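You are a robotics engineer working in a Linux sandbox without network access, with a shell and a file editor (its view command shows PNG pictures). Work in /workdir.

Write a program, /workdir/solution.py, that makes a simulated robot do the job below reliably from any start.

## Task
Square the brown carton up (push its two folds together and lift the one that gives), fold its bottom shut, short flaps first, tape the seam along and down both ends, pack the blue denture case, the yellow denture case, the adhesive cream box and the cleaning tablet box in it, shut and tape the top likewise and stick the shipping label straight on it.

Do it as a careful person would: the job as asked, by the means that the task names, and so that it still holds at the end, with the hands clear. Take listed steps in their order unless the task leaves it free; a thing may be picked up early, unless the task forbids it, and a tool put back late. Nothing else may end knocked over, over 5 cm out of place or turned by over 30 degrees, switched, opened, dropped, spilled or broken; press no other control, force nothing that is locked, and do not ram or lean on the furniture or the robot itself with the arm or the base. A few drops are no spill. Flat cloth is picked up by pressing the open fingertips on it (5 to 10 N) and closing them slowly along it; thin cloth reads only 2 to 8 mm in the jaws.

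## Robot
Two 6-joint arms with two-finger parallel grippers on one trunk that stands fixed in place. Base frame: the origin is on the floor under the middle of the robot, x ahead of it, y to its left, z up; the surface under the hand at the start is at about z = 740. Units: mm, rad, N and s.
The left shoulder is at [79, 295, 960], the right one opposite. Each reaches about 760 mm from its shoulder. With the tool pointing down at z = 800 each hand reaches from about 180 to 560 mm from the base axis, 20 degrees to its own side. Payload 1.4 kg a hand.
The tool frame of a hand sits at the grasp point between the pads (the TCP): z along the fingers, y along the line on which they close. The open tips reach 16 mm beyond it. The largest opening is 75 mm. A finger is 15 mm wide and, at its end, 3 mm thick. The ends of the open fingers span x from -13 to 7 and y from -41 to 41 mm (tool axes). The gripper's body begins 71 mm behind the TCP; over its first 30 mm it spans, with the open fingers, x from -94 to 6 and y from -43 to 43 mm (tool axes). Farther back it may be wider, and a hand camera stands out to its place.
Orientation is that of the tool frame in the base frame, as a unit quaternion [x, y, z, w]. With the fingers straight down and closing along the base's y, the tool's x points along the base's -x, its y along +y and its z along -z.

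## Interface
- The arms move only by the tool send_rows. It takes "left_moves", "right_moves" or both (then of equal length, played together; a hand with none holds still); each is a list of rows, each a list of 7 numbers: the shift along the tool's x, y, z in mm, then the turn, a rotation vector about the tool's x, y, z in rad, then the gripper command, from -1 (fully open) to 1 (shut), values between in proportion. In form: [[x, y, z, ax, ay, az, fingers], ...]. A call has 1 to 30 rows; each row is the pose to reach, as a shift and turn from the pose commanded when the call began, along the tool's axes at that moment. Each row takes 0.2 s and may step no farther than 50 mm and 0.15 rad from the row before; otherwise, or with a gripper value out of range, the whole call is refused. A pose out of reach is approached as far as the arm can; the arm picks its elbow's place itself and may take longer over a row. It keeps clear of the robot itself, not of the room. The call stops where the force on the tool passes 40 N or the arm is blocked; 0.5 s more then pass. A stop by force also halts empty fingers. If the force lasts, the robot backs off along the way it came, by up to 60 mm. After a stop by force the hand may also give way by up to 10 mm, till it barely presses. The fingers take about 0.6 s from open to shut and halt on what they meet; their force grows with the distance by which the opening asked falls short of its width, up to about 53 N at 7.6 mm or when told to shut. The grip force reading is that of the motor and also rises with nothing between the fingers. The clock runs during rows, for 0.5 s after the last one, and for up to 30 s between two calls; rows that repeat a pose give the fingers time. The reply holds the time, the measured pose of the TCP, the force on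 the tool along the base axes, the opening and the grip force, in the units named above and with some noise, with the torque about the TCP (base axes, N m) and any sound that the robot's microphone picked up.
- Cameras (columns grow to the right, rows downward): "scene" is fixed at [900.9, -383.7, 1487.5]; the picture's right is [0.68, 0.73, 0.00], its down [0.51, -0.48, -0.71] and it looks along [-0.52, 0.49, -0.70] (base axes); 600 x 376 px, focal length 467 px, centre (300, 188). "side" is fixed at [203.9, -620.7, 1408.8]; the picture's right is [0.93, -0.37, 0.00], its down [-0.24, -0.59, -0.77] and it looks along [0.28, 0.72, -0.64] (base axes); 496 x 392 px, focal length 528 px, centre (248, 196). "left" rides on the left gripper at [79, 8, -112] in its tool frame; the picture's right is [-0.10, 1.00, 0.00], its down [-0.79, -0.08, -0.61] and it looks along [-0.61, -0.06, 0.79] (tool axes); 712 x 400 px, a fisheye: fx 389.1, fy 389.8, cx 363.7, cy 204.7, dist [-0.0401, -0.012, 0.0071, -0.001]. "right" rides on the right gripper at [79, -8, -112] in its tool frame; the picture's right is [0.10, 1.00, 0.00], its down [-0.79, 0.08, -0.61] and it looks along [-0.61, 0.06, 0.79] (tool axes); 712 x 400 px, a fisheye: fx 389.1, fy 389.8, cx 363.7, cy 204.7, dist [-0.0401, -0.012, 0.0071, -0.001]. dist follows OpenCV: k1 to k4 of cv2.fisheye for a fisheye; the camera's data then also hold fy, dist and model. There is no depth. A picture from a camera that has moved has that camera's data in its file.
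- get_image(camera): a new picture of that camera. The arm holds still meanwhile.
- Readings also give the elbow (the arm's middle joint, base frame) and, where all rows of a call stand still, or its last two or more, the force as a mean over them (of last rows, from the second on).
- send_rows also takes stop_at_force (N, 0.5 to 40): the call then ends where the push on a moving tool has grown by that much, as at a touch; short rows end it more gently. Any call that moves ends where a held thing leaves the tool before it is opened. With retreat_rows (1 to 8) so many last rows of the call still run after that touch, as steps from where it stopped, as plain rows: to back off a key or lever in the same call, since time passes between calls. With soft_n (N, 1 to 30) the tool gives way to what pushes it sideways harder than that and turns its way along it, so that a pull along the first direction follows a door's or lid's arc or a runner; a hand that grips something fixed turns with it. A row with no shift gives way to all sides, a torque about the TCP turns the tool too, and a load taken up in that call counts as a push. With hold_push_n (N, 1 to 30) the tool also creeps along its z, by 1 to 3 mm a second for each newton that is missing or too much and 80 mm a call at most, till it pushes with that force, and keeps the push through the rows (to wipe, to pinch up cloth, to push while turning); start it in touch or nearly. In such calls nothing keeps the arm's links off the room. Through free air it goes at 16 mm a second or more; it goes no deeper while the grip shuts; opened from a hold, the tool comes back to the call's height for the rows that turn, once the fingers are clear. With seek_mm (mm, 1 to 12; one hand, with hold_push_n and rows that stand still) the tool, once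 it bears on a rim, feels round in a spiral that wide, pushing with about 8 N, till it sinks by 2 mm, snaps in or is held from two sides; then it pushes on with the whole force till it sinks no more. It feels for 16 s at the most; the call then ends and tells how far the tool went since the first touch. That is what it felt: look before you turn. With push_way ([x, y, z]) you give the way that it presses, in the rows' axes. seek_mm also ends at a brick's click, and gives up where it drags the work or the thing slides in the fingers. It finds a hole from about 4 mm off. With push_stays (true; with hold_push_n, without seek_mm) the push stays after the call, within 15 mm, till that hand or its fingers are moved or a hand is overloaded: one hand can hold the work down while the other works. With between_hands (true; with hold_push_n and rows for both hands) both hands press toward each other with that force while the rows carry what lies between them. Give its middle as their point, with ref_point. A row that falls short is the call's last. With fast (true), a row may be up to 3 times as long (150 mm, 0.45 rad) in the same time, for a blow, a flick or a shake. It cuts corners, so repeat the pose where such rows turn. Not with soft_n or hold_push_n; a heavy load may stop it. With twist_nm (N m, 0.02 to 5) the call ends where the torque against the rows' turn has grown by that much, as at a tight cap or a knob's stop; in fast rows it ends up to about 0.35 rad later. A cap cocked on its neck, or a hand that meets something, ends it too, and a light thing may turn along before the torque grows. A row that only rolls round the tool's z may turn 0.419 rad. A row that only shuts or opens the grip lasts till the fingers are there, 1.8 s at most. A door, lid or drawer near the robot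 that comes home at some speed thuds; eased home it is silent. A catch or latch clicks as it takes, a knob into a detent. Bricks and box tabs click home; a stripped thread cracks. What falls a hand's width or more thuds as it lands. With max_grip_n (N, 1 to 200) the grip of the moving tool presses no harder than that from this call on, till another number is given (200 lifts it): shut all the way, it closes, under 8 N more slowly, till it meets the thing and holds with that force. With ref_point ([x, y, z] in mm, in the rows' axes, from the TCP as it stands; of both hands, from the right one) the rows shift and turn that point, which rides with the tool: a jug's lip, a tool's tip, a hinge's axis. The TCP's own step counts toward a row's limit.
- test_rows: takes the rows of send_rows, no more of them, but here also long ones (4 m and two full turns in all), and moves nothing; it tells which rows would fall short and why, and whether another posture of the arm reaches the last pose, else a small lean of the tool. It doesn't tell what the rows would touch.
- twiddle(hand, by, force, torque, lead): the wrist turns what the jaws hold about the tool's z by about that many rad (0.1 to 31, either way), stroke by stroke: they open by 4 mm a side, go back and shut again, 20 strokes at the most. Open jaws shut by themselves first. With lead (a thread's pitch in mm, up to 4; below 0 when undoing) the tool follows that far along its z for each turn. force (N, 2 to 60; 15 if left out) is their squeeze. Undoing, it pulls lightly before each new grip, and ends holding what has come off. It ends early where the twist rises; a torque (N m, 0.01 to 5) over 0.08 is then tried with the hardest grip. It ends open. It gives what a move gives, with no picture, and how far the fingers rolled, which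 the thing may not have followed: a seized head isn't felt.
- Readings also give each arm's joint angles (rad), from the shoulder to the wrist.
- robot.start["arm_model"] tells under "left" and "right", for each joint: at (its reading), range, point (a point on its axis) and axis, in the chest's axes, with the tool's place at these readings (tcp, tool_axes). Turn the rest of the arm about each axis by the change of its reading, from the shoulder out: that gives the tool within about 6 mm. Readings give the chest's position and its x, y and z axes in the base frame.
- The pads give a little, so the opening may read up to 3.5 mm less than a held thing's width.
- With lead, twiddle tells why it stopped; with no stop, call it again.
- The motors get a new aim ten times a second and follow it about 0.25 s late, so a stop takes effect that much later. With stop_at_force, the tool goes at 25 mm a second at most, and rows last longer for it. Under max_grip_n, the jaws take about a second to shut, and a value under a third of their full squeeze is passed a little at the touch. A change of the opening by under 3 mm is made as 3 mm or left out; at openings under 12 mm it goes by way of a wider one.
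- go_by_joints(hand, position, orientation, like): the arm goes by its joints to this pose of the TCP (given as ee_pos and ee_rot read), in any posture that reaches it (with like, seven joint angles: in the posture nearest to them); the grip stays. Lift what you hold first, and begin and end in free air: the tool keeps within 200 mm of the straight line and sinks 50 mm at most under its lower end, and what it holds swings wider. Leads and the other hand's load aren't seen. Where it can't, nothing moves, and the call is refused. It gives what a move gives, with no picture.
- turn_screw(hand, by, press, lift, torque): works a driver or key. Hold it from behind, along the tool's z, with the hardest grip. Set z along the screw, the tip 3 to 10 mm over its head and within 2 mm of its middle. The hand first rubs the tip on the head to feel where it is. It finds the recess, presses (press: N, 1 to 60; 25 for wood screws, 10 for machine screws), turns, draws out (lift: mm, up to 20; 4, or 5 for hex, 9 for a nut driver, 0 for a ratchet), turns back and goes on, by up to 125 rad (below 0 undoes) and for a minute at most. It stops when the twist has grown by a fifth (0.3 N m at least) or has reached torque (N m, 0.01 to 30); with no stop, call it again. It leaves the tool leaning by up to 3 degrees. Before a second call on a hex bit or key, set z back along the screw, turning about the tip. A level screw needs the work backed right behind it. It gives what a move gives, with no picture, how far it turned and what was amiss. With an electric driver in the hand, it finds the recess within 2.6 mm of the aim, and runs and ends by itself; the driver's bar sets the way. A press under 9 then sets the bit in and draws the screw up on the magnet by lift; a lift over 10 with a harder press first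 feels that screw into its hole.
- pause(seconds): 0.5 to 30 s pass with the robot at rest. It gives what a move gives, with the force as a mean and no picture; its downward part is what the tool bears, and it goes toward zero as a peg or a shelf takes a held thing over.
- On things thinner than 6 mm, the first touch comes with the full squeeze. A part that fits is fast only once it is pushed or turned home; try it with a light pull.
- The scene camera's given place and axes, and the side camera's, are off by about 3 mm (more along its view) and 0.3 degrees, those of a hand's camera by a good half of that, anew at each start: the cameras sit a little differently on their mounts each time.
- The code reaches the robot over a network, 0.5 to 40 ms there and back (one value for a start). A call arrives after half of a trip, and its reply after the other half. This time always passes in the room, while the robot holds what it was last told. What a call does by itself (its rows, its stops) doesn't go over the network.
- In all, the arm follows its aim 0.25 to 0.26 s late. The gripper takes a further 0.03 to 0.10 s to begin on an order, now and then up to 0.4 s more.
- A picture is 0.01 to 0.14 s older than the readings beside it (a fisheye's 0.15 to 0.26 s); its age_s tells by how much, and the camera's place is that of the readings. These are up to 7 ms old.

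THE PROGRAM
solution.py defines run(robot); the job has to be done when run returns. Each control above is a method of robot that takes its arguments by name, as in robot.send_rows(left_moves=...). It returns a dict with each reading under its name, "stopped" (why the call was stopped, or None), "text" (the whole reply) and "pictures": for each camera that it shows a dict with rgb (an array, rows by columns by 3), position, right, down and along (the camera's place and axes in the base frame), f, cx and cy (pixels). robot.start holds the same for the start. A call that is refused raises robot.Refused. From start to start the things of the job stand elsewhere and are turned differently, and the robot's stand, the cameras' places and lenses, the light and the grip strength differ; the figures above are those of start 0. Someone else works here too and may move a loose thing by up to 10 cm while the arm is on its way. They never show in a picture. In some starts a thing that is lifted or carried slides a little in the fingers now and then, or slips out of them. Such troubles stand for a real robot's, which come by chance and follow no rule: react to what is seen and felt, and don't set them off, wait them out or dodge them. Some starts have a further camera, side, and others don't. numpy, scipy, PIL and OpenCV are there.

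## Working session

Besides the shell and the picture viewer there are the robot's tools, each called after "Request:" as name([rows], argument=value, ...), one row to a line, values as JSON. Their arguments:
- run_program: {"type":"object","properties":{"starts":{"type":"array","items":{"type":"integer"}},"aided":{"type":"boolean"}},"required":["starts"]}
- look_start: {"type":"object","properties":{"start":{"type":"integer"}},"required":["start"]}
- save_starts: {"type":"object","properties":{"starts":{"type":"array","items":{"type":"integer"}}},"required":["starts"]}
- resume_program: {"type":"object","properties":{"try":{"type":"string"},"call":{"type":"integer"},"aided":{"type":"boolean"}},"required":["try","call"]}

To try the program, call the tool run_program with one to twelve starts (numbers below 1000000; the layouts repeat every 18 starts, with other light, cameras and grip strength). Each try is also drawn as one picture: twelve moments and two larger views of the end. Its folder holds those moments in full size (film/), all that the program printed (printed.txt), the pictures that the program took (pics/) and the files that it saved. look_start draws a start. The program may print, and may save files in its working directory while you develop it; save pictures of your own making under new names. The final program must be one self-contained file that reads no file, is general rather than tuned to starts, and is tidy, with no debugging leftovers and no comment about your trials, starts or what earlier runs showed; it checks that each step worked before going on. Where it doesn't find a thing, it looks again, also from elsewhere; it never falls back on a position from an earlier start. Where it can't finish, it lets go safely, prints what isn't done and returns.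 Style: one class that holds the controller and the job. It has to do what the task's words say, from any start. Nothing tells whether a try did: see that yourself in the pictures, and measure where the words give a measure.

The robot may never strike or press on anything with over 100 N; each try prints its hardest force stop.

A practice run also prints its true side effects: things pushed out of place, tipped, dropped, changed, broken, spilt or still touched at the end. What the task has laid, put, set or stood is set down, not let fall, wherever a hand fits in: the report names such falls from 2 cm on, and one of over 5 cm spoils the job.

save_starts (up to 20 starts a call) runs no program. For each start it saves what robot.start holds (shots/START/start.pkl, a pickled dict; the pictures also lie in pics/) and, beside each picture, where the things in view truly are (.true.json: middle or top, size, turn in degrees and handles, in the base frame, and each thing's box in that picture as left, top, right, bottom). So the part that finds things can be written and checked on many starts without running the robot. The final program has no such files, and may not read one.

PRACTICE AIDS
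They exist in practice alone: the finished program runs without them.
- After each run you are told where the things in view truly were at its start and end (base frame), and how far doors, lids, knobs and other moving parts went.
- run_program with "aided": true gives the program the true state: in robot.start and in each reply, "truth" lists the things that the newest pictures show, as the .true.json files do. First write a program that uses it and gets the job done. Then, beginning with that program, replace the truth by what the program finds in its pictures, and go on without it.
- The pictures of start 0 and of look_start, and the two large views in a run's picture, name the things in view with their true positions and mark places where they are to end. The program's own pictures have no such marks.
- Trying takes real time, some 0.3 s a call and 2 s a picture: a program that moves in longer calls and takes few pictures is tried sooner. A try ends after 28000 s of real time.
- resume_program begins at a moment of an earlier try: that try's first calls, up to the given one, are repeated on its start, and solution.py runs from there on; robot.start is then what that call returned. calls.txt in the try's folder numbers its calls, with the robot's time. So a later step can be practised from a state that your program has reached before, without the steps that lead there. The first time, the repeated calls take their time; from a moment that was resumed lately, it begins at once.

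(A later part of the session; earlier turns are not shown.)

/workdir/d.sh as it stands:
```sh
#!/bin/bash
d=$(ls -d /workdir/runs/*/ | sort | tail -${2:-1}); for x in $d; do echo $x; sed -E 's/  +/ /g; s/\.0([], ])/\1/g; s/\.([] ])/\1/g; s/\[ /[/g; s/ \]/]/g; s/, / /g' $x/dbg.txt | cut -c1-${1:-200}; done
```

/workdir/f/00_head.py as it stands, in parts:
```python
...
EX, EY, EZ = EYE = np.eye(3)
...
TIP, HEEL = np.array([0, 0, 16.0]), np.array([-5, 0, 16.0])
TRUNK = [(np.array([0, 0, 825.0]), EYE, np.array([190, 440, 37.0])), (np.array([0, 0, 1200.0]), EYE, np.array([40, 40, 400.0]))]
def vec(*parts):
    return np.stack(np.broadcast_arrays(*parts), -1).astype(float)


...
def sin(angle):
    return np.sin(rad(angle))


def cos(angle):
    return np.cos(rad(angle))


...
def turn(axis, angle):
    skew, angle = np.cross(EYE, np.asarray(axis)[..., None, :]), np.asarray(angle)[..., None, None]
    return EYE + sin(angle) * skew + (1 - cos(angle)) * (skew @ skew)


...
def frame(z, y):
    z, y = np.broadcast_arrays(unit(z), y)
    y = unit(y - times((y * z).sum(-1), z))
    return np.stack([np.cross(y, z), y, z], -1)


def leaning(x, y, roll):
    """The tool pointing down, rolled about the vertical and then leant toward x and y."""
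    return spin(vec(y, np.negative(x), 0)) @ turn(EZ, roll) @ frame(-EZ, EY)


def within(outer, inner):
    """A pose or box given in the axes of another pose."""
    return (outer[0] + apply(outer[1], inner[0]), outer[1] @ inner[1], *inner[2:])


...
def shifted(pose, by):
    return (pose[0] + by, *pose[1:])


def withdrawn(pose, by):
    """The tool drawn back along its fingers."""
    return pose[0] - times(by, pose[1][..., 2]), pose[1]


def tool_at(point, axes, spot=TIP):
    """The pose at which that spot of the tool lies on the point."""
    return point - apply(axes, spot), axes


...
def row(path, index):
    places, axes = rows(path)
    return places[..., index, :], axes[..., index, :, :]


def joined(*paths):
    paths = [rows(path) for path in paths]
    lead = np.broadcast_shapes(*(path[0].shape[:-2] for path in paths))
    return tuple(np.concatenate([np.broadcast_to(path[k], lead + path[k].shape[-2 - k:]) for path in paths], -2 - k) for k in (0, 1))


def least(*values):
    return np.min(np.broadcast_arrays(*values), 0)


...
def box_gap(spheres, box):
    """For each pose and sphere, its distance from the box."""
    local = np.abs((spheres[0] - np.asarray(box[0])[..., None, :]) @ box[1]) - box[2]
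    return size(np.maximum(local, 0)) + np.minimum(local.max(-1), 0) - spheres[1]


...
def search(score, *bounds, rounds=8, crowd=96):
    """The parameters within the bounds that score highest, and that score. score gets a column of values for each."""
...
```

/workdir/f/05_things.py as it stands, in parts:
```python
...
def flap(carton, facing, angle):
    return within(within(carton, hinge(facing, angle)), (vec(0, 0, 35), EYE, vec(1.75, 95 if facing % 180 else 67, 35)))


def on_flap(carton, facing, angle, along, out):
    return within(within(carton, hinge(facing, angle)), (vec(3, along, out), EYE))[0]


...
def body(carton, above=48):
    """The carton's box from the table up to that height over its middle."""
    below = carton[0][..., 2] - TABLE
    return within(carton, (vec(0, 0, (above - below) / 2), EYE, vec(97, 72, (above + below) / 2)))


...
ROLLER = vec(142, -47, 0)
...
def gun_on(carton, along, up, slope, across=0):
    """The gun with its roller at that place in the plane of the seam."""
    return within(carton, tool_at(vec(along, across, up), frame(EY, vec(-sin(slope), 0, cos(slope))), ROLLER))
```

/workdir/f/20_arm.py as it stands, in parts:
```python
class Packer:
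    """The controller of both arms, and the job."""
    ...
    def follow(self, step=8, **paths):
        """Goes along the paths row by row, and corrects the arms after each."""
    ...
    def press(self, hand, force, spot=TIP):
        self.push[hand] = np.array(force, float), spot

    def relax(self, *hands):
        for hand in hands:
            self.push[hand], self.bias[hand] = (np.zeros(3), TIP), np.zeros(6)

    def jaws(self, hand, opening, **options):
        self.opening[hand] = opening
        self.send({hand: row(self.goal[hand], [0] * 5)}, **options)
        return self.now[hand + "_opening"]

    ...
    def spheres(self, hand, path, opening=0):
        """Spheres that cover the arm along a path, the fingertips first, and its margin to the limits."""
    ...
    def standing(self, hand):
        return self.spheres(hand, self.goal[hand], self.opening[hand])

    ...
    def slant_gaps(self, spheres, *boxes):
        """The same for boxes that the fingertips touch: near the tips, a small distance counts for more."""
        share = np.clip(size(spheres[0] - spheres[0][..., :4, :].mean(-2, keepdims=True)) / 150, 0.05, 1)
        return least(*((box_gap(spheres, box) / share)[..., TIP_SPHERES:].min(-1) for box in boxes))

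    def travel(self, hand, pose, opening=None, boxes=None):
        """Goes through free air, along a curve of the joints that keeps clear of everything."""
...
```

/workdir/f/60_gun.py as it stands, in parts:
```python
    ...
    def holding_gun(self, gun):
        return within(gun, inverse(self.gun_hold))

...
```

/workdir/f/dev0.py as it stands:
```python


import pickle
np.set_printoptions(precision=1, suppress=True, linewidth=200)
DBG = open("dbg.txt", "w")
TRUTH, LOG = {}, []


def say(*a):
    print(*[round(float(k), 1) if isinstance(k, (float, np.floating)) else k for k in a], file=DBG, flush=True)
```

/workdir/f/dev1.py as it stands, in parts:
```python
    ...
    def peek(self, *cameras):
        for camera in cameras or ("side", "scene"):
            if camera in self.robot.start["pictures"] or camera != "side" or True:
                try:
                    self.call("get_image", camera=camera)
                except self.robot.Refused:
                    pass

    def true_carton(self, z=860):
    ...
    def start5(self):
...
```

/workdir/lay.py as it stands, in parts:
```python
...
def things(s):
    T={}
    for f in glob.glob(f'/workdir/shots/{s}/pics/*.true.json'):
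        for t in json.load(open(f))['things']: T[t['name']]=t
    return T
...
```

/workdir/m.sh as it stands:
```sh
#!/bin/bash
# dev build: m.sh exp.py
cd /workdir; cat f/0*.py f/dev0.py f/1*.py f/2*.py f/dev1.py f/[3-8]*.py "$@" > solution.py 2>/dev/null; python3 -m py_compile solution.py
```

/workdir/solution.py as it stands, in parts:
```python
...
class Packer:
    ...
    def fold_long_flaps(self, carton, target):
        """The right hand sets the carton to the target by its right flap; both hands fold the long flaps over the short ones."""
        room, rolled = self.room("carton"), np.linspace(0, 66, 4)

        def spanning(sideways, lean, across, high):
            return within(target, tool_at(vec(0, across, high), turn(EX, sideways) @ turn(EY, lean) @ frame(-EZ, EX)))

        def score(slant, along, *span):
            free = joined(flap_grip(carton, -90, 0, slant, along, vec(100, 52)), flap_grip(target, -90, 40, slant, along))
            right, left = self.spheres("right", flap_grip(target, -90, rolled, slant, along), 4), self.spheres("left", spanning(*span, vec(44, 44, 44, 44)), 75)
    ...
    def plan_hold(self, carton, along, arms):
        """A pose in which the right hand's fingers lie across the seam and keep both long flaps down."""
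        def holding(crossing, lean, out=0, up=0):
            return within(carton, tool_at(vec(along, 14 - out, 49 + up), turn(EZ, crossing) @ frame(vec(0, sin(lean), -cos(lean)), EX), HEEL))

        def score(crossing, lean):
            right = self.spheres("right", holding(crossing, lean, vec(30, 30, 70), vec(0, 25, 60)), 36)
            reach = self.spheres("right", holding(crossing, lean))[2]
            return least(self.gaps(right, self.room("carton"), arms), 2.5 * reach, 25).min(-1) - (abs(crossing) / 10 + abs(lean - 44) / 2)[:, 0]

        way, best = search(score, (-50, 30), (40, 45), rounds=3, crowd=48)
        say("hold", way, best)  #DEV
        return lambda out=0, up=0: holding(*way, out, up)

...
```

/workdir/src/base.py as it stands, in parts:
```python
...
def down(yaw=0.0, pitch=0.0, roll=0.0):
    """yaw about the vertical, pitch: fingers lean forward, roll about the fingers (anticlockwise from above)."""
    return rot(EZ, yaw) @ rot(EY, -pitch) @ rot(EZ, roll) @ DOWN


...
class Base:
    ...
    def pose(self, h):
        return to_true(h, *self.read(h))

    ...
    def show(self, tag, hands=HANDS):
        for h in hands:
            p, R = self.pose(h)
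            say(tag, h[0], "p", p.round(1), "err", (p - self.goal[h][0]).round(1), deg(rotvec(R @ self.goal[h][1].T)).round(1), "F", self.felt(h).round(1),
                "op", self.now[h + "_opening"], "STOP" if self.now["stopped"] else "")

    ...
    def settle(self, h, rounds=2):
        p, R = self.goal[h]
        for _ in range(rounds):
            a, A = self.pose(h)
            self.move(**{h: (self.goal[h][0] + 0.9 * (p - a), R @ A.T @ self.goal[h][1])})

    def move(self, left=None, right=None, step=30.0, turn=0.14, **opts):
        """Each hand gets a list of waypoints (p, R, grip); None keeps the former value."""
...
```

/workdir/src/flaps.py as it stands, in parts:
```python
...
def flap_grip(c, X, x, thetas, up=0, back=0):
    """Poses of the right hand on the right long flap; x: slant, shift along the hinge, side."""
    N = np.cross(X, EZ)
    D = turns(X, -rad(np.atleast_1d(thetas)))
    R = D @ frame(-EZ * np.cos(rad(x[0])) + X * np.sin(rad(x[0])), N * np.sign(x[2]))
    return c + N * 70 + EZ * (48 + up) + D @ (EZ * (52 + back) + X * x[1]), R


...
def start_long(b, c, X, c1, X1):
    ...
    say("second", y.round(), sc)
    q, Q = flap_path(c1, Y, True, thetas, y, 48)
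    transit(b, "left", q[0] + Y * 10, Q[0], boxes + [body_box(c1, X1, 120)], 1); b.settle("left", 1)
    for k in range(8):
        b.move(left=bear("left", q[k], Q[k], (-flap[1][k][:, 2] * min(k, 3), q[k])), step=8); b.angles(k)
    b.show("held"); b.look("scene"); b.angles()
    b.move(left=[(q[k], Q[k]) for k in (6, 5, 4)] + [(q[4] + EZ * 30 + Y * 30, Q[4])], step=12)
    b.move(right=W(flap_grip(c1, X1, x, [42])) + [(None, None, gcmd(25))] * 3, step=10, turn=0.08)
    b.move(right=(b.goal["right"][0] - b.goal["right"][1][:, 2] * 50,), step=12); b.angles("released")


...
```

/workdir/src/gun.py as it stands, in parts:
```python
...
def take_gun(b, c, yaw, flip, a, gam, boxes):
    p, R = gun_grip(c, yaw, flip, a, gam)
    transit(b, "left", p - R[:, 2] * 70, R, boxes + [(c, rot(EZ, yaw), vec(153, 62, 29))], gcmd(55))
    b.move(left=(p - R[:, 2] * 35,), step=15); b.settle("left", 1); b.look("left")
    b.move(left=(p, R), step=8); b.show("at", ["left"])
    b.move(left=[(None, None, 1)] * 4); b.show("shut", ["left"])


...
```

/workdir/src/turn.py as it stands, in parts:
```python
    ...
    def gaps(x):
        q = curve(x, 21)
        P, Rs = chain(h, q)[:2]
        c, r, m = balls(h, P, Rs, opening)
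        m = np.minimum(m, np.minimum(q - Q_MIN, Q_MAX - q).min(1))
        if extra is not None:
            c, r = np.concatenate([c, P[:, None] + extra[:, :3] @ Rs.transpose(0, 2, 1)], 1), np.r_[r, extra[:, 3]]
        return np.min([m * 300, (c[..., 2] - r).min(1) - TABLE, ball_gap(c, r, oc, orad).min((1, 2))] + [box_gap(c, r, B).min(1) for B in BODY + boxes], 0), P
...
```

Request:
resume_program(try="039_start5", call=171, aided=true)

```text
start 5: the program ran to its end; ended at 388 s after 89 calls; force stops 0; side effects: pk carton back bottom is still touched; pk gun is still touched; picture: runs/040_start5/film.png
truly, at the start (base frame, mm): blue denture case middle [568.0, 219.0, 758.0], turned -82.0 degrees; brown carton inside top [348.0, 178.0, 813.0], turned -86.0 degrees; yellow denture case middle [569.0, 84.0, 758.0], turned 11.0 degrees; adhesive cream box middle [366.0, -171.0, 752.0], turned 144.0 degrees; cleaning tablet box middle [573.0, -31.0, 757.0], turned -102.0 degrees; shipping label middle [530.0, -160.0, 815.0], turned -86.0 degrees; brown carton left bottom flap middle [308.0, 200.0, 748.0], turned to 0.0 degrees (shut 90.0, open 0.0); brown carton left wall middle [388.0, 206.0, 748.0], turned to 2.0 degrees (shut 90.0, open 0.0); brown carton front bottom flap middle [306.0, 175.0, 742.0], turned to 0.0 degrees (shut 90.0, open 0.0); brown carton left top flap middle [468.0, 211.0, 748.0], turned to 0.0 degrees (shut 90.0, open 0.0); brown carton front top flap middle [474.0, 187.0, 742.0], turned to 0.0 degrees (shut 90.0, open 0.0); brown carton back bottom flap middle [316.0, 35.0, 751.0], turned to 0.0 degrees (shut 90.0, open 0.0); brown carton back wall middle [400.0, 41.0, 751.0], turned to 178.0 degrees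 (shut 90.0, open 0.0); red tape gun middle [418.0, 395.0, 769.0], turned 9.0 degrees; brown carton right bottom flap middle [322.0, 10.0, 744.0], turned to -0.0 degrees (shut 90.0, open 0.0); brown carton right wall middle [402.0, 16.0, 744.0], turned to 2.0 degrees (shut 90.0, open 0.0)
truly, at the end (base frame, mm): brown carton middle [350.0, 117.0, 878.0], turned -119.0 degrees; blue denture case middle [568.0, 218.0, 758.0], turned -82.0 degrees; brown carton inside top [419.0, 79.0, 906.0], turned -119.0 degrees; yellow denture case middle [569.0, 84.0, 758.0], turned 11.0 degrees; adhesive cream box middle [366.0, -171.0, 752.0], turned 144.0 degrees; cleaning tablet box middle [573.0, -31.0, 757.0], turned -102.0 degrees; shipping label middle [530.0, -160.0, 815.0], turned -86.0 degrees; brown carton back bottom flap middle [454.0, 67.0, 906.0], turned to 90.3 degrees (shut 90.0, open 0.0); brown carton back wall middle [477.0, 55.0, 852.0], turned to 87.4 degrees (shut 90.0, open 0.0); brown carton left bottom flap middle [451.0, 135.0, 908.0], turned to 90.0 degrees (shut 90.0, open 0.0); red tape gun middle [397.0, 62.0, 1147.0], turned -35.0 degrees; brown carton right bottom flap middle [390.0, 29.0, 909.0], turned to 90.0 degrees (shut 90.0, open 0.0); brown carton front bottom flap middle [364.0, 109.0, 960.0], turned to 1.8 degrees (shut 90.0, open 0.0); brown carton right wall middle [367.0, 1.0, 865.0], turned to 92.6 degrees (shut 90.0, open 0.0); brown carton back top flap middle [455.0, 67.0, 773.0], turned to 17.5 degrees (shut 90.0, open 0.0); brown carton left top flap middle [449.0, 179.0, 786.0], turned to -2.4 degrees (shut 90.0, open 0.0)
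truly, parts that move: brown carton left bottom flap turns from 90 (shut) to 0 (open) degrees: 0 at the start, 0 to 136.1 on the way, 90 at the end; brown carton left wall turns from 90 (shut) to 0 (open) degrees: 2 at the start, 2 to 135 on the way, 92.6 at the end; brown carton front bottom flap turns from 90 (shut) to 0 (open) degrees: 0 at the start, -10.2 to 14.6 on the way, 1.8 at the end; brown carton left top flap turns from 90 (shut) to 0 (open) degrees: 0 at the start, -2.4 to 0 on the way, -2.4 at the end; brown carton front top flap turns from 90 (shut) to 0 (open) degrees: 0 at the start, -2.4 to 6.5 on the way, 0.3 at the end; brown carton back bottom flap turns from 90 (shut) to 0 (open) degrees: 0 at the start, -30.1 to 90.3 on the way, 90.3 at the end; brown carton back wall turns from 90 (shut) to 0 (open) degrees: 178 at the start, 45 to 178 on the way, 87.4 at the end; brown carton right bottom flap turns from 90 (shut) to 0 (open) degrees: -0 at the start, -0 to 124.8 on the way, 90 at the end
```

```bash
cd /workdir && ./d.sh 230
```

```text
/workdir/runs/040_start5/
hold [2.8 45] -33.5
travel right -20 [6 44 52 46 28 5 -1]
9 plough bbf=32 lbf=98 lw=90 rbf=93 [399 58 901] -151 |l [5.5 22.4 41.6] e [0 -1.1 0.1] 0.2 F [-0.1 -0.1 -0.6] |r [76.6 -53.3 94.7] e [21.8 -4.9 -4.8] 14.3 F [1.7 1.2 -0.9]
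TEXT 10 right hand out of reach approached as far as the arm can: row 1 (row 1: the arm would meet the other arm; short by 6 mm and 0.017 rad)
11 plough bbf=31 lbf=98 lw=90 rbf=93 [399 58 901] -151 |l [5.3 22.3 41.6] e [-0.2 -1.1 0.1] 0.2 F [-0 -0.1 -0.5] |r [78.6 -52.3 97.6] e [0 0 0] 0 F [-2.1 -1.2 -0]
TEXT 13 right hand out of reach approached as far as the arm can: row 1 (row 1: the arm would meet the other arm; short by 7 mm and 0.017 rad)
14 plough bbf=33 lbf=98 lw=90 rbf=93 [399 58 901] -151 |l [5.4 22.4 41.5] e [-0.1 -1 -0] 0.2 F [-0.1 -0.1 -0.5] |r [78.6 -51 96.7] e [0 0 0] 0 F [-1.6 -0.9 -0.1]
TEXT 16 right hand out of reach approached as far as the arm can: row 1 (row 1: the arm would meet the other arm; short by 12 mm and 0.035 rad)
17 plough bbf=36 lbf=98 lw=90 rbf=93 [399 58 901] -151 |l [5.4 22.4 41.5] e [-0.1 -1 -0] 0.2 F [-0.1 -0.1 -0.5] |r [79.1 -50.4 93] e [0 0 0] 0 F [0.3 -0.5 0.5]
TEXT 19 right hand out of reach approached as far as the arm can: row 1 (row 1: the arm would meet the other arm; short by 14 mm and 0.035 rad)
20 plough bbf=35 lbf=98 lw=90 rbf=93 [399 58 901] -151 |l [5.3 22.4 41.5] e [-0.2 -1 -0] 0.2 F [-0.1 -0.1 -0.5] |r [78.9 -50.2 94.3] e [0 0 0] 0 F [0.4 -0.3 0.6]
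22 pressed bbf=49 Ftf=1 lbf=87 lw=90 rbf=86 [398 59 901] -151 |r [79.3 -60.4 66.7] e [-0.6 -6.6 -24.2] 3.7 F [-1.3 -0.6 -4]
second [25.2 -54.2 -64 -0 0] 20.0
28 push -10 bbf=31 lbf=84 lw=90 rbf=84 [394 71 901] -144 |l [-54.6 81.8 96.1] e [0.4 0.5 1.1] 0.1 F [-0.2 0.4 0.6] |r [80.7 -51.4 102.3] e [0.8 2.4 11.4] 2.1 F [-1.4 -0.7 1.9]
32 push 10 bbf=31 lbf=84 lw=90 rbf=84 [391 63 901] -128 |l [-54.2 66.2 94.1] e [0.8 1.3 -0.4] 0.2 F [-0.2 0.7 0.7] |r [76 -52.7 90.7] e [-3.9 1.1 -0.2] 0.7 F [-3.3 -1.7 2.6]
35 push 30 bbf=31 lbf=84 lw=90 rbf=84 [417 62 901] -111 |l [-51.4 49.5 90.4] e [3.6 -0.6 2] 0.6 F [0 -0 0.1] |r [79.6 -53.3 109.8] e [-0.3 0.4 18.9] 2.4 F [0.3 0.4 1.1]
37 push 50 bbf=31 Fbf=7 lbf=84 lw=90 rbf=84 [407 77 921] -102 |l [-61.1 40.8 76.6] e [-6.1 2.1 -1.6] 1.4 F [1 0.1 0] |r [85.6 -65.5 81.7] e [5.7 -11.8 -9.2] 2.7 F [-2 0.9 3.1]
39 push 70 bbf=47 Ftf=2 lbf=86 lw=90 rbf=86 [414 58 901] -109 |l [-54.5 32.6 63.6] e [0.5 0.7 -1.5] 0.8 F [-0.2 3.3 3] |r [79.9 -70.6 57.3] e [0 -16.8 -33.6] 7.3 F [-1.9 0.4 -12.9]
41 push 90 bbf=45 Ftf=1 lbf=86 lw=90 rbf=86 [414 61 901] -106 |l [-54.4 30.4 50.6] e [0.6 0.4 -0.4] 0.5 F [0.4 1.3 1.8] |r [77.9 -67.3 59.3] e [-2 -13.6 -31.5] 6.6 F [-3.4 -0.7 -12.4]
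56 hold bbf=90 btf=-2 Fbf=14 Ftf=2 lbf=90 lw=92 rbf=90 [396 85 901] -90 |l [-66.2 42.1 32.5] e [-11.2 12.1 -18.5] 4.3 F [1.2 0.8 0.5] |r [69.1 3.1 49.1] e [14.1 -10.9 0.1] 3.8 F [-4.6 0.6 -17.9]
57 left off bbf=90 btf=-6 Ftf=6 lbf=90 lw=91 rbf=90 [390 86 901] -90 |r [64 5.7 48.5] e [9 -8.3 -0.5] 2.7 F [-4 0 -17.4]
gun width 21.9
travel left -18 [2 33 59 54 60 56 29]
79 over bbf=90 btf=18 Fbf=1 lbf=90 lw=92 rbf=90 [401 89 900] -119 t93 |l [-39.5 -31.9 156.2] e [90.5 -31.9 66.2] 20.7 F [-14.1 -2.8 -10.8] |r [-11.4 -68.2 46] e [-6.1 -25.6 -3] 2 F [0.7 6.8 -22.5]
85 before bbf=90 btf=17 Fbf=1 lbf=90 lw=92 rbf=90 [419 79 906] -119 t100 |l [-43.5 -69.3 139.8] e [78.5 -69.3 134.8] 27.6 F [-12.8 -8.7 -18.4] |r [-7.9 -87.8 46.3] e [-2.7 -45.2 -2.7] 5.2 F [1.6 11.4 -25.9]
{'name': 'red tape gun' 'centre': [397 62 1147] 'size': [307 125 58] 'yaw': -35 'tilt': 132 'foot_top_z': [1009 1286] 'handles': [[352 115 1214]]} [376.3 63.9 1136.3]
```

```bash
cd /workdir && cat > f/50_close.py <<'EOF'

    # Folding

    def fold_long_flaps(self, carton, target, along=55):
        """The right hand sets the carton to the target by its right flap; both hands fold the long flaps over the short ones."""
        room, rolled, hold = self.room("carton"), np.linspace(0, 66, 4), self.plan_hold(target, along)
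        ploughing = hold(vec(66, 52, 40, 33, 30), vec(47, 38, 24, 11, 1))
        plough = self.spheres("right", row(ploughing, [0, 2, 3, 4]), 36)

        def spanning(sideways, lean, across, high):
            return within(target, tool_at(vec(0, across, high), turn(EX, sideways) @ turn(EY, lean) @ frame(-EZ, EX)))

        def score(slant, where, *span):
            free = joined(flap_grip(carton, -90, 0, slant, where, vec(100, 52)), flap_grip(target, -90, 40, slant, where))
            right, left = self.spheres("right", flap_grip(target, -90, rolled, slant, where), 4), self.spheres("left", spanning(*span, vec(44, 44, 44, 44)), 75)
            return least(self.gaps(self.spheres("right", free, 45), room).min(-1), self.gaps(right, room, [left]).min(-1), 20,
                         box_gap(right, body(target)).min((-1, -2)) + 12, self.gaps(left, room, [plough]).min(-1),
                         self.gaps(left, [flap(target, 90, 0), flap(target, -90, rolled)]).min(-1) + 5) \
                - (abs(where / 20) + abs(span[1] / 3) + abs(span[2] / 20))[:, 0]

        (slant, where, *span), best = search(score, (20, 75), (-75, -20), (-45, 10), (-15, 15), (0, 45))
        say("long", vec(slant, where, *span), best)  #DEV
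        self.things["carton"] = body(carton, 118)
        self.travel("right", flap_grip(carton, -90, 0, slant, where, 100), 45)
        self.follow(15, right=flap_grip(carton, -90, 0, slant, where))
        self.settle("right")
        self.jaws("right", 0)
        self.show("gripped", "r", carton)  #DEV
        start, end = flap_grip(carton, -90, 0, slant, where), flap_grip(target, -90, 0, slant, where)
        self.follow(15, right=joined(shifted(start, 3 * EZ), shifted(end, 3 * EZ), end))
        self.settle("right")
        self.show("set", "r", target)  #DEV
        self.things["carton"] = body(target, 70)
        self.travel("left", withdrawn(spanning(*span, 44), 90), 75, self.room() + [flap(target, side, 0) for side in (90, -90)])
        self.follow(15, left=spanning(*span, 44))
        self.settle("left", rounds=1)
        self.show("shorts", "l", target)  #DEV
        self.follow(right=flap_grip(target, -90, rolled[1:], slant, where))
        self.show("roll", "r", target)  #DEV
        self.follow(right=flap_grip(target, -90, 40, slant, where))
        self.jaws("right", 25)
        self.relax("right")
        self.move(right=withdrawn(self.goal["right"], 50))
        self.show("released", "l", target)  #DEV
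        self.things["carton"] = body(target, 105)
        self.travel("right", hold(90, 60), 36)
        self.follow(right=ploughing)
        self.press("right", -8 * EZ, HEEL)
        self.settle("right", rounds=1)
        self.relax("left")
        self.move(left=withdrawn(self.goal["left"], 90))
        self.show("pressed", "r", target)  #DEV
        self.fold_last_flap(target, hold, along)

    def fold_last_flap(self, carton, hold, along):
        room, folding, still = self.room("carton"), np.linspace(-30, 90, 7), [self.spheres("right", hold(out), 36) for out in (30, 0)]

        def pushing(x, y, roll, dx, dy, angles=folding):
            share = (angles + 30) / 120
            return tool_at(on_flap(carton, 90, angles, -along, 50 - 10 * share), leaning(x + share * dx, y + share * dy, roll))

        def score(*way):
            left = self.spheres("left", pushing(*way))
            return least(self.gaps(left, room, still[:1]), self.gaps(left, [], still[1:])[..., -1:] + 8,
                         self.slant_gaps(left, flap(carton, 90, folding)), 20).min(-1) - (abs(way[3] / 50) + abs(way[4] / 50))[:, 0]

        way, best = search(score, (-40, 60), (-60, 60), (-180, 180), (-30, 30), (-30, 30))
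        say("second", way, best)  #DEV
        self.things["carton"] = body(carton, 120)
        self.travel("left", shifted(row(pushing(*way), 0), 10 * carton[1][:, 1]), 0)
        for angle in np.linspace(-20, 90, 12):
            self.follow(left=pushing(*way, angle), right=self.goal["right"])
            self.show("push %d" % angle, "lr", carton) if angle % 20 else 0  #DEV
        self.press("left", -6 * EZ)
        self.settle("left", rounds=1)
        self.relax("right")
        self.opening["right"] = 14
        self.follow(right=joined(hold(30, 5), hold(0, 5), hold(0, 0)))
        self.press("right", -8 * EZ, HEEL)
        self.settle("right", rounds=1)
        self.show("hold", "lr", carton)  #DEV
        self.relax("left")
        self.move(left=withdrawn(self.goal["left"], 50))
        self.things["carton"] = body(carton)
        self.show("left off", "r", carton)  #DEV

    def plan_hold(self, carton, along, arms=()):
        """A pose in which the right hand's fingers lie across the seam and keep both long flaps down."""
        def holding(crossing, lean, out=0, up=0):
            return within(carton, tool_at(vec(along, 14 - out, 49 + up), turn(EZ, crossing) @ frame(vec(0, sin(lean), -cos(lean)), EX), HEEL))

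        def score(crossing, lean):
            right = self.spheres("right", holding(crossing, lean, vec(0, 30, 70), vec(0, 25, 60)), 36)
            return least(self.gaps(right, self.room("carton"), arms), 25).min(-1) - (abs(crossing) / 10 + abs(lean - 44) / 2)[:, 0]

        way, best = search(score, (-50, 30), (40, 45), rounds=3, crowd=48)
        say("hold", way, best)  #DEV
        return lambda out=0, up=0: holding(*way, out, up)
EOF
cat > x2.py <<'EOF'


def run(robot):
    b = Packer(robot)
    b.start5()
    gun = vec(427, 356, 769), turn(EZ, -51)
    b.things["gun"] = (*gun, vec(153, 62, 29))
    target = vec(400, 60, 860), turn(EZ, 27)
    b.fold_long_flaps(b.true_carton(), target)
    b.peek("side", "scene", "right")
    b.take_gun(gun, 1)
    b.follow(15, left=shifted(b.goal["left"], 45 * EZ))
    carton = target
    spot = within(b.gun_hold, (ROLLER, EYE))[0]
    b.travel("left", b.holding_gun(gun_on(carton, -130, 90, 75)))
    b.press("left", (0, 0, 0), spot)
    b.settle("left"); b.show("over", "lr", carton)
    b.follow(15, left=b.holding_gun(gun_on(carton, -122, 5, 75))); b.show("before", "lr", carton)
    say(b.gaps(b.spheres("left", b.holding_gun(gun_on(carton, vec(-107, -107, -80, -60, -40, -20, 0), vec(5, 62, 62, 62, 62, 62, 62), 75)), 22), TRUNK, [b.standing("right")]))
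    b.peek("side", "scene", "left", "right"); say(TRUTH["red tape gun"], within(b.pose("left"), b.gun_hold)[0])
EOF
./m.sh x2.py && python3 fake.py 359 91 92 860; grep -n "" runs/039_start5/calls.txt | sed -n 103,112p
```

```text
hold [-10.  45.] 22.5
long [ 64.5 -74.2 -29.2  -0.1  15.1] 3.8
second [ 34.7 -55.8 -40.5 -22.8  -5.9] 17.9
gun width 20.0
travel left -16 [ 2. 20. 37. 44. 41. 46. 40.]
[70.6 74.  68.  49.9 30.7 11.3 -7.5]
{'name': 'red tape gun', 'centre': [418.0, 395.0, 769.0], 'size': [307.0, 125.0, 58.0], 'yaw': 9.0, 'tilt': 0, 'foot_top_z': [740.0, 798.0], 'handles': [[329.0, 364.0, 769.0]], 'box': [392, 171, 470, 244]} [ 283.5    0.8 1014. ]
6 s
103:103 222.1 s send_rows
104:104 222.8 s send_rows
105:105 223.6 s send_rows
106:106 224.3 s send_rows
107:107 226.0 s send_rows
108:108 227.5 s send_rows
109:109 233.2 s send_rows
110:110 233.9 s send_rows
111:111 234.6 s send_rows
112:112 235.3 s send_rows
```

Request:
resume_program(try="039_start5", call=108, aided=true)

```text
start 5: the program ran to its end; ended at 364 s after 144 calls; force stops 0; side effects: pk gun is still touched; pk carton back bottom is still touched; picture: runs/041_start5/film.png
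truly, at the start (base frame, mm): blue denture case middle [568.0, 219.0, 758.0], turned -82.0 degrees; brown carton inside top [348.0, 178.0, 813.0], turned -86.0 degrees; yellow denture case middle [569.0, 84.0, 758.0], turned 11.0 degrees; adhesive cream box middle [366.0, -171.0, 752.0], turned 144.0 degrees; cleaning tablet box middle [573.0, -31.0, 757.0], turned -102.0 degrees; shipping label middle [530.0, -160.0, 815.0], turned -86.0 degrees; brown carton left bottom flap middle [308.0, 200.0, 748.0], turned to 0.0 degrees (shut 90.0, open 0.0); brown carton left wall middle [388.0, 206.0, 748.0], turned to 2.0 degrees (shut 90.0, open 0.0); brown carton front bottom flap middle [306.0, 175.0, 742.0], turned to 0.0 degrees (shut 90.0, open 0.0); brown carton left top flap middle [468.0, 211.0, 748.0], turned to 0.0 degrees (shut 90.0, open 0.0); brown carton front top flap middle [474.0, 187.0, 742.0], turned to 0.0 degrees (shut 90.0, open 0.0); brown carton back bottom flap middle [316.0, 35.0, 751.0], turned to 0.0 degrees (shut 90.0, open 0.0); brown carton back wall middle [400.0, 41.0, 751.0], turned to 178.0 degrees (shut 90.0, open 0.0); red tape gun middle [418.0, 395.0, 769.0], turned 9.0 degrees; brown carton right bottom flap middle [322.0, 10.0, 744.0], turned to -0.0 degrees (shut 90.0, open 0.0); brown carton right wall middle [402.0, 16.0, 744.0], turned to 2.0 degrees (shut 90.0, open 0.0)
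truly, at the end (base frame, mm): brown carton middle [417.0, 117.0, 859.0], turned -168.0 degrees; blue denture case middle [568.0, 218.0, 758.0], turned -82.0 degrees; yellow denture case middle [569.0, 84.0, 758.0], turned 11.0 degrees; adhesive cream box middle [366.0, -171.0, 752.0], turned 144.0 degrees; cleaning tablet box middle [573.0, -31.0, 757.0], turned -102.0 degrees; shipping label middle [530.0, -160.0, 815.0], turned -86.0 degrees; brown carton front bottom flap middle [417.0, 117.0, 943.0], turned to -0.2 degrees (shut 90.0, open 0.0); brown carton left bottom flap middle [491.0, 60.0, 903.0], turned to 89.9 degrees (shut 90.0, open 0.0); red tape gun middle [282.0, -2.0, 1016.0], turned -151.0 degrees; brown carton back bottom flap middle [438.0, 11.0, 907.0], turned to 90.2 degrees (shut 90.0, open 0.0); brown carton right bottom flap middle [371.0, 33.0, 903.0], turned to 89.9 degrees (shut 90.0, open 0.0); brown carton left wall middle [526.0, 67.0, 859.0], turned to 89.1 degrees (shut 90.0, open 0.0); brown carton back wall middle [445.0, -24.0, 859.0], turned to 90.9 degrees (shut 90.0, open 0.0); brown carton right wall middle [336.0, 26.0, 859.0], turned to 89.1 degrees (shut 90.0, open 0.0); brown carton front top flap middle [418.0, 113.0, 775.0], turned to 6.5 degrees (shut 90.0, open 0.0); brown carton left top flap middle [526.0, 66.0, 779.0], turned to 0.4 degrees (shut 90.0, open 0.0)
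truly, parts that move: brown carton left bottom flap turns from 90 (shut) to 0 (open) degrees: 0 at the start, 0 to 136.1 on the way, 89.9 at the end; brown carton left wall turns from 90 (shut) to 0 (open) degrees: 2 at the start, 2 to 135 on the way, 89.1 at the end; brown carton front bottom flap turns from 90 (shut) to 0 (open) degrees: 0 at the start, -13.5 to 14.2 on the way, -0.2 at the end; brown carton left top flap turns from 90 (shut) to 0 (open) degrees: 0 at the start, 0 to 0.4 on the way, 0.4 at the end; brown carton front top flap turns from 90 (shut) to 0 (open) degrees: 0 at the start, -1.5 to 6.5 on the way, 6.5 at the end; brown carton back bottom flap turns from 90 (shut) to 0 (open) degrees: 0 at the start, -30.1 to 90.8 on the way, 90.2 at the end; brown carton back wall turns from 90 (shut) to 0 (open) degrees: 178 at the start, 45 to 178 on the way, 90.9 at the end; brown carton right bottom flap turns from 90 (shut) to 0 (open) degrees: -0 at the start, -0 to 124.8 on the way, 89.9 at the end
```

```bash
cd /workdir && ./d.sh 230; ls runs/041_start5/pics | grep png
```

```text
/workdir/runs/041_start5/
hold [-10 45] 22.5
long [64.5 -74.2 -29.2 -0.1 15.1] 3.8
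12 gripped lbf=81 rbf=74 [354 89 901] -88 t90 |r [-59 -67.8 88.3] e [0.8 2.2 -4.8] 0.8 F [0.1 0 0]
27 set bbf=-1 lbf=81 rbf=74 [392 58 904] -153 t88 |r [-59.2 -71 93.2] e [0.6 -1 0] 0.4 F [-1.1 -0.1 0.3]
36 shorts lbf=96 lw=90 rbf=96 [395 55 902] -154 t89 |l [1 15.2 42.8] e [1 0.1 -1.2] 0.6 F [-0.3 -1.4 -1.1]
57 roll bbf=61 Fbf=-13 lbf=99 lw=92 rbf=98 [392 63 906] -153 t87 |r [-57 -26.4 72.5] e [2.8 2.4 6.1] 2.3 F [-2 -0.5 -4.6]
68 released bbf=31 lbf=93 lw=91 rbf=94 [392 57 901] -155 t90 |l [1.3 7.9 44.5] e [1.3 -7.2 0.5] 1.7 F [-0.4 0.4 -0.1]
86 pressed bbf=90 lbf=90 lw=90 rbf=90 [391 64 901] -153 t90 |r [55.2 -14 47.3] e [0.2 2 -2.7] 0.6 F [-0.7 -0.3 -6.4]
second [34.7 -55.8 -40.5 -22.8 -5.9] 17.9
92 push -10 bbf=90 lbf=90 lw=90 rbf=90 [393 62 901] -153 t90 |l [56.1 82.5 93.7] e [1.1 1.1 -1.3] 0.3 F [-0.2 0 0.3] |r [54.7 -13.6 47.8] e [-0.3 2.4 -2.2] 0.5 F [-0.4 -1.1 -3.8]
96 push 10 bbf=90 btf=10 Fbf=4 lbf=90 lw=90 rbf=90 [398 51 901] -153 t90 |l [55.2 65.5 94.2] e [0.2 0.6 -0.2] 0.5 F [0.2 -2 0] |r [54 -16.1 46.6] e [-1 -0.1 -3.4] 0.5 F [-0.7 -1.5 -8.9]
99 push 30 bbf=90 btf=14 Fbf=12 lbf=90 lw=90 rbf=90 [402 46 900] -153 t91 |l [56.1 52 87.5] e [1.1 1.9 -0.9] 0.5 F [0 -5.3 -1.3] |r [55.3 -21.6 46.9] e [0.3 -5.6 -3.1] 0.8 F [0.9 0.9 -8]
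101 push 50 bbf=90 btf=17 Fbf=11 lbf=90 lw=90 rbf=90 [412 26 903] -147 t93 |l [51.9 38.9 78.3] e [-3.1 0.1 0.1] 0.4 F [-0.1 -6.1 -1.4] |r [57.7 -25.1 48.6] e [2.7 -9.1 -1.4] 1.7 F [1.5 4.3 -6.1]
103 push 70 bbf=90 Fbf=7 lbf=90 lw=90 rbf=90 [417 21 901] -150 t94 |l [52.3 34.2 63.4] e [-2.7 2.4 -1.7] 1.1 F [0.8 -6.8 -0.3] |r [59.1 -25.5 46.2] e [4.1 -9.5 -3.8] 2.6 F [-0.1 6.5 -5.9]
105 push 90 bbf=88 Fbf=1 lbf=89 lw=90 rbf=89 [423 30 903] -163 t95 |l [60.2 29.8 50.4] e [5.2 -0.2 -0.6] 1.3 F [-0.3 -8.5 -0.8] |r [54.6 -16 49.8] e [-0.4 -0 -0.2] 0.2 F [-0.2 7.6 -3.3]
113 hold bbf=90 lbf=89 lw=89 rbf=89 [433 40 901] -168 t90 |l [59.2 35.5 31.9] e [4.2 5.5 -19.1] 4.4 F [-1.1 -7.5 -0.9] |r [59.5 17 61.5] e [4.5 3 12.5] 1.4 F [-0.9 6.5 -6.8]
114 left off bbf=90 Ftf=6 lbf=89 lw=89 rbf=89 [432 46 901] -168 t90 |r [59.4 23.4 62.6] e [4.4 9.4 13.6] 2.3 F [-1.9 4.4 -5.9]
gun width 21.9
travel left -16 [2 20 37 44 41 46 40]
134 over bbf=90 Ftf=6 lbf=89 lw=89 rbf=89 [432 47 901] -168 t90 |l [-128.9 -0.6 88.7] e [1.1 -0.6 -1.3] 0.4 F [0.2 3.1 0.2] |r [59.2 24.2 62.1] e [4.2 10.2 13.1] 2.3 F [-2.1 4.1 -5.8]
140 before bbf=90 Ftf=6 lbf=89 lw=89 rbf=89 [432 47 901] -168 t90 |l [-120.1 -0.1 5.4] e [1.9 -0.1 0.4] 0.3 F [-0.6 -0.6 -1.5] |r [59.2 24.2 62.1] e [4.2 10.2 13.1] 2.3 F [-2.1 4.1 -5.8]
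[70.6 74 68 49.9 30.7 11.3 -7.5]
{'name': 'red tape gun' 'centre': [282 -2 1016] 'size': [307 125 58] 'yaw': -151 'tilt': 90 'foot_top_z': [852 1181] 'handles': [[318 17 1102]]} [284.7 1.3 1014.6]
136_side.png
137_scene.png
255_side.png
256_scene.png
257_right.png
282_side.png
283_scene.png
284_left.png
285_right.png
```

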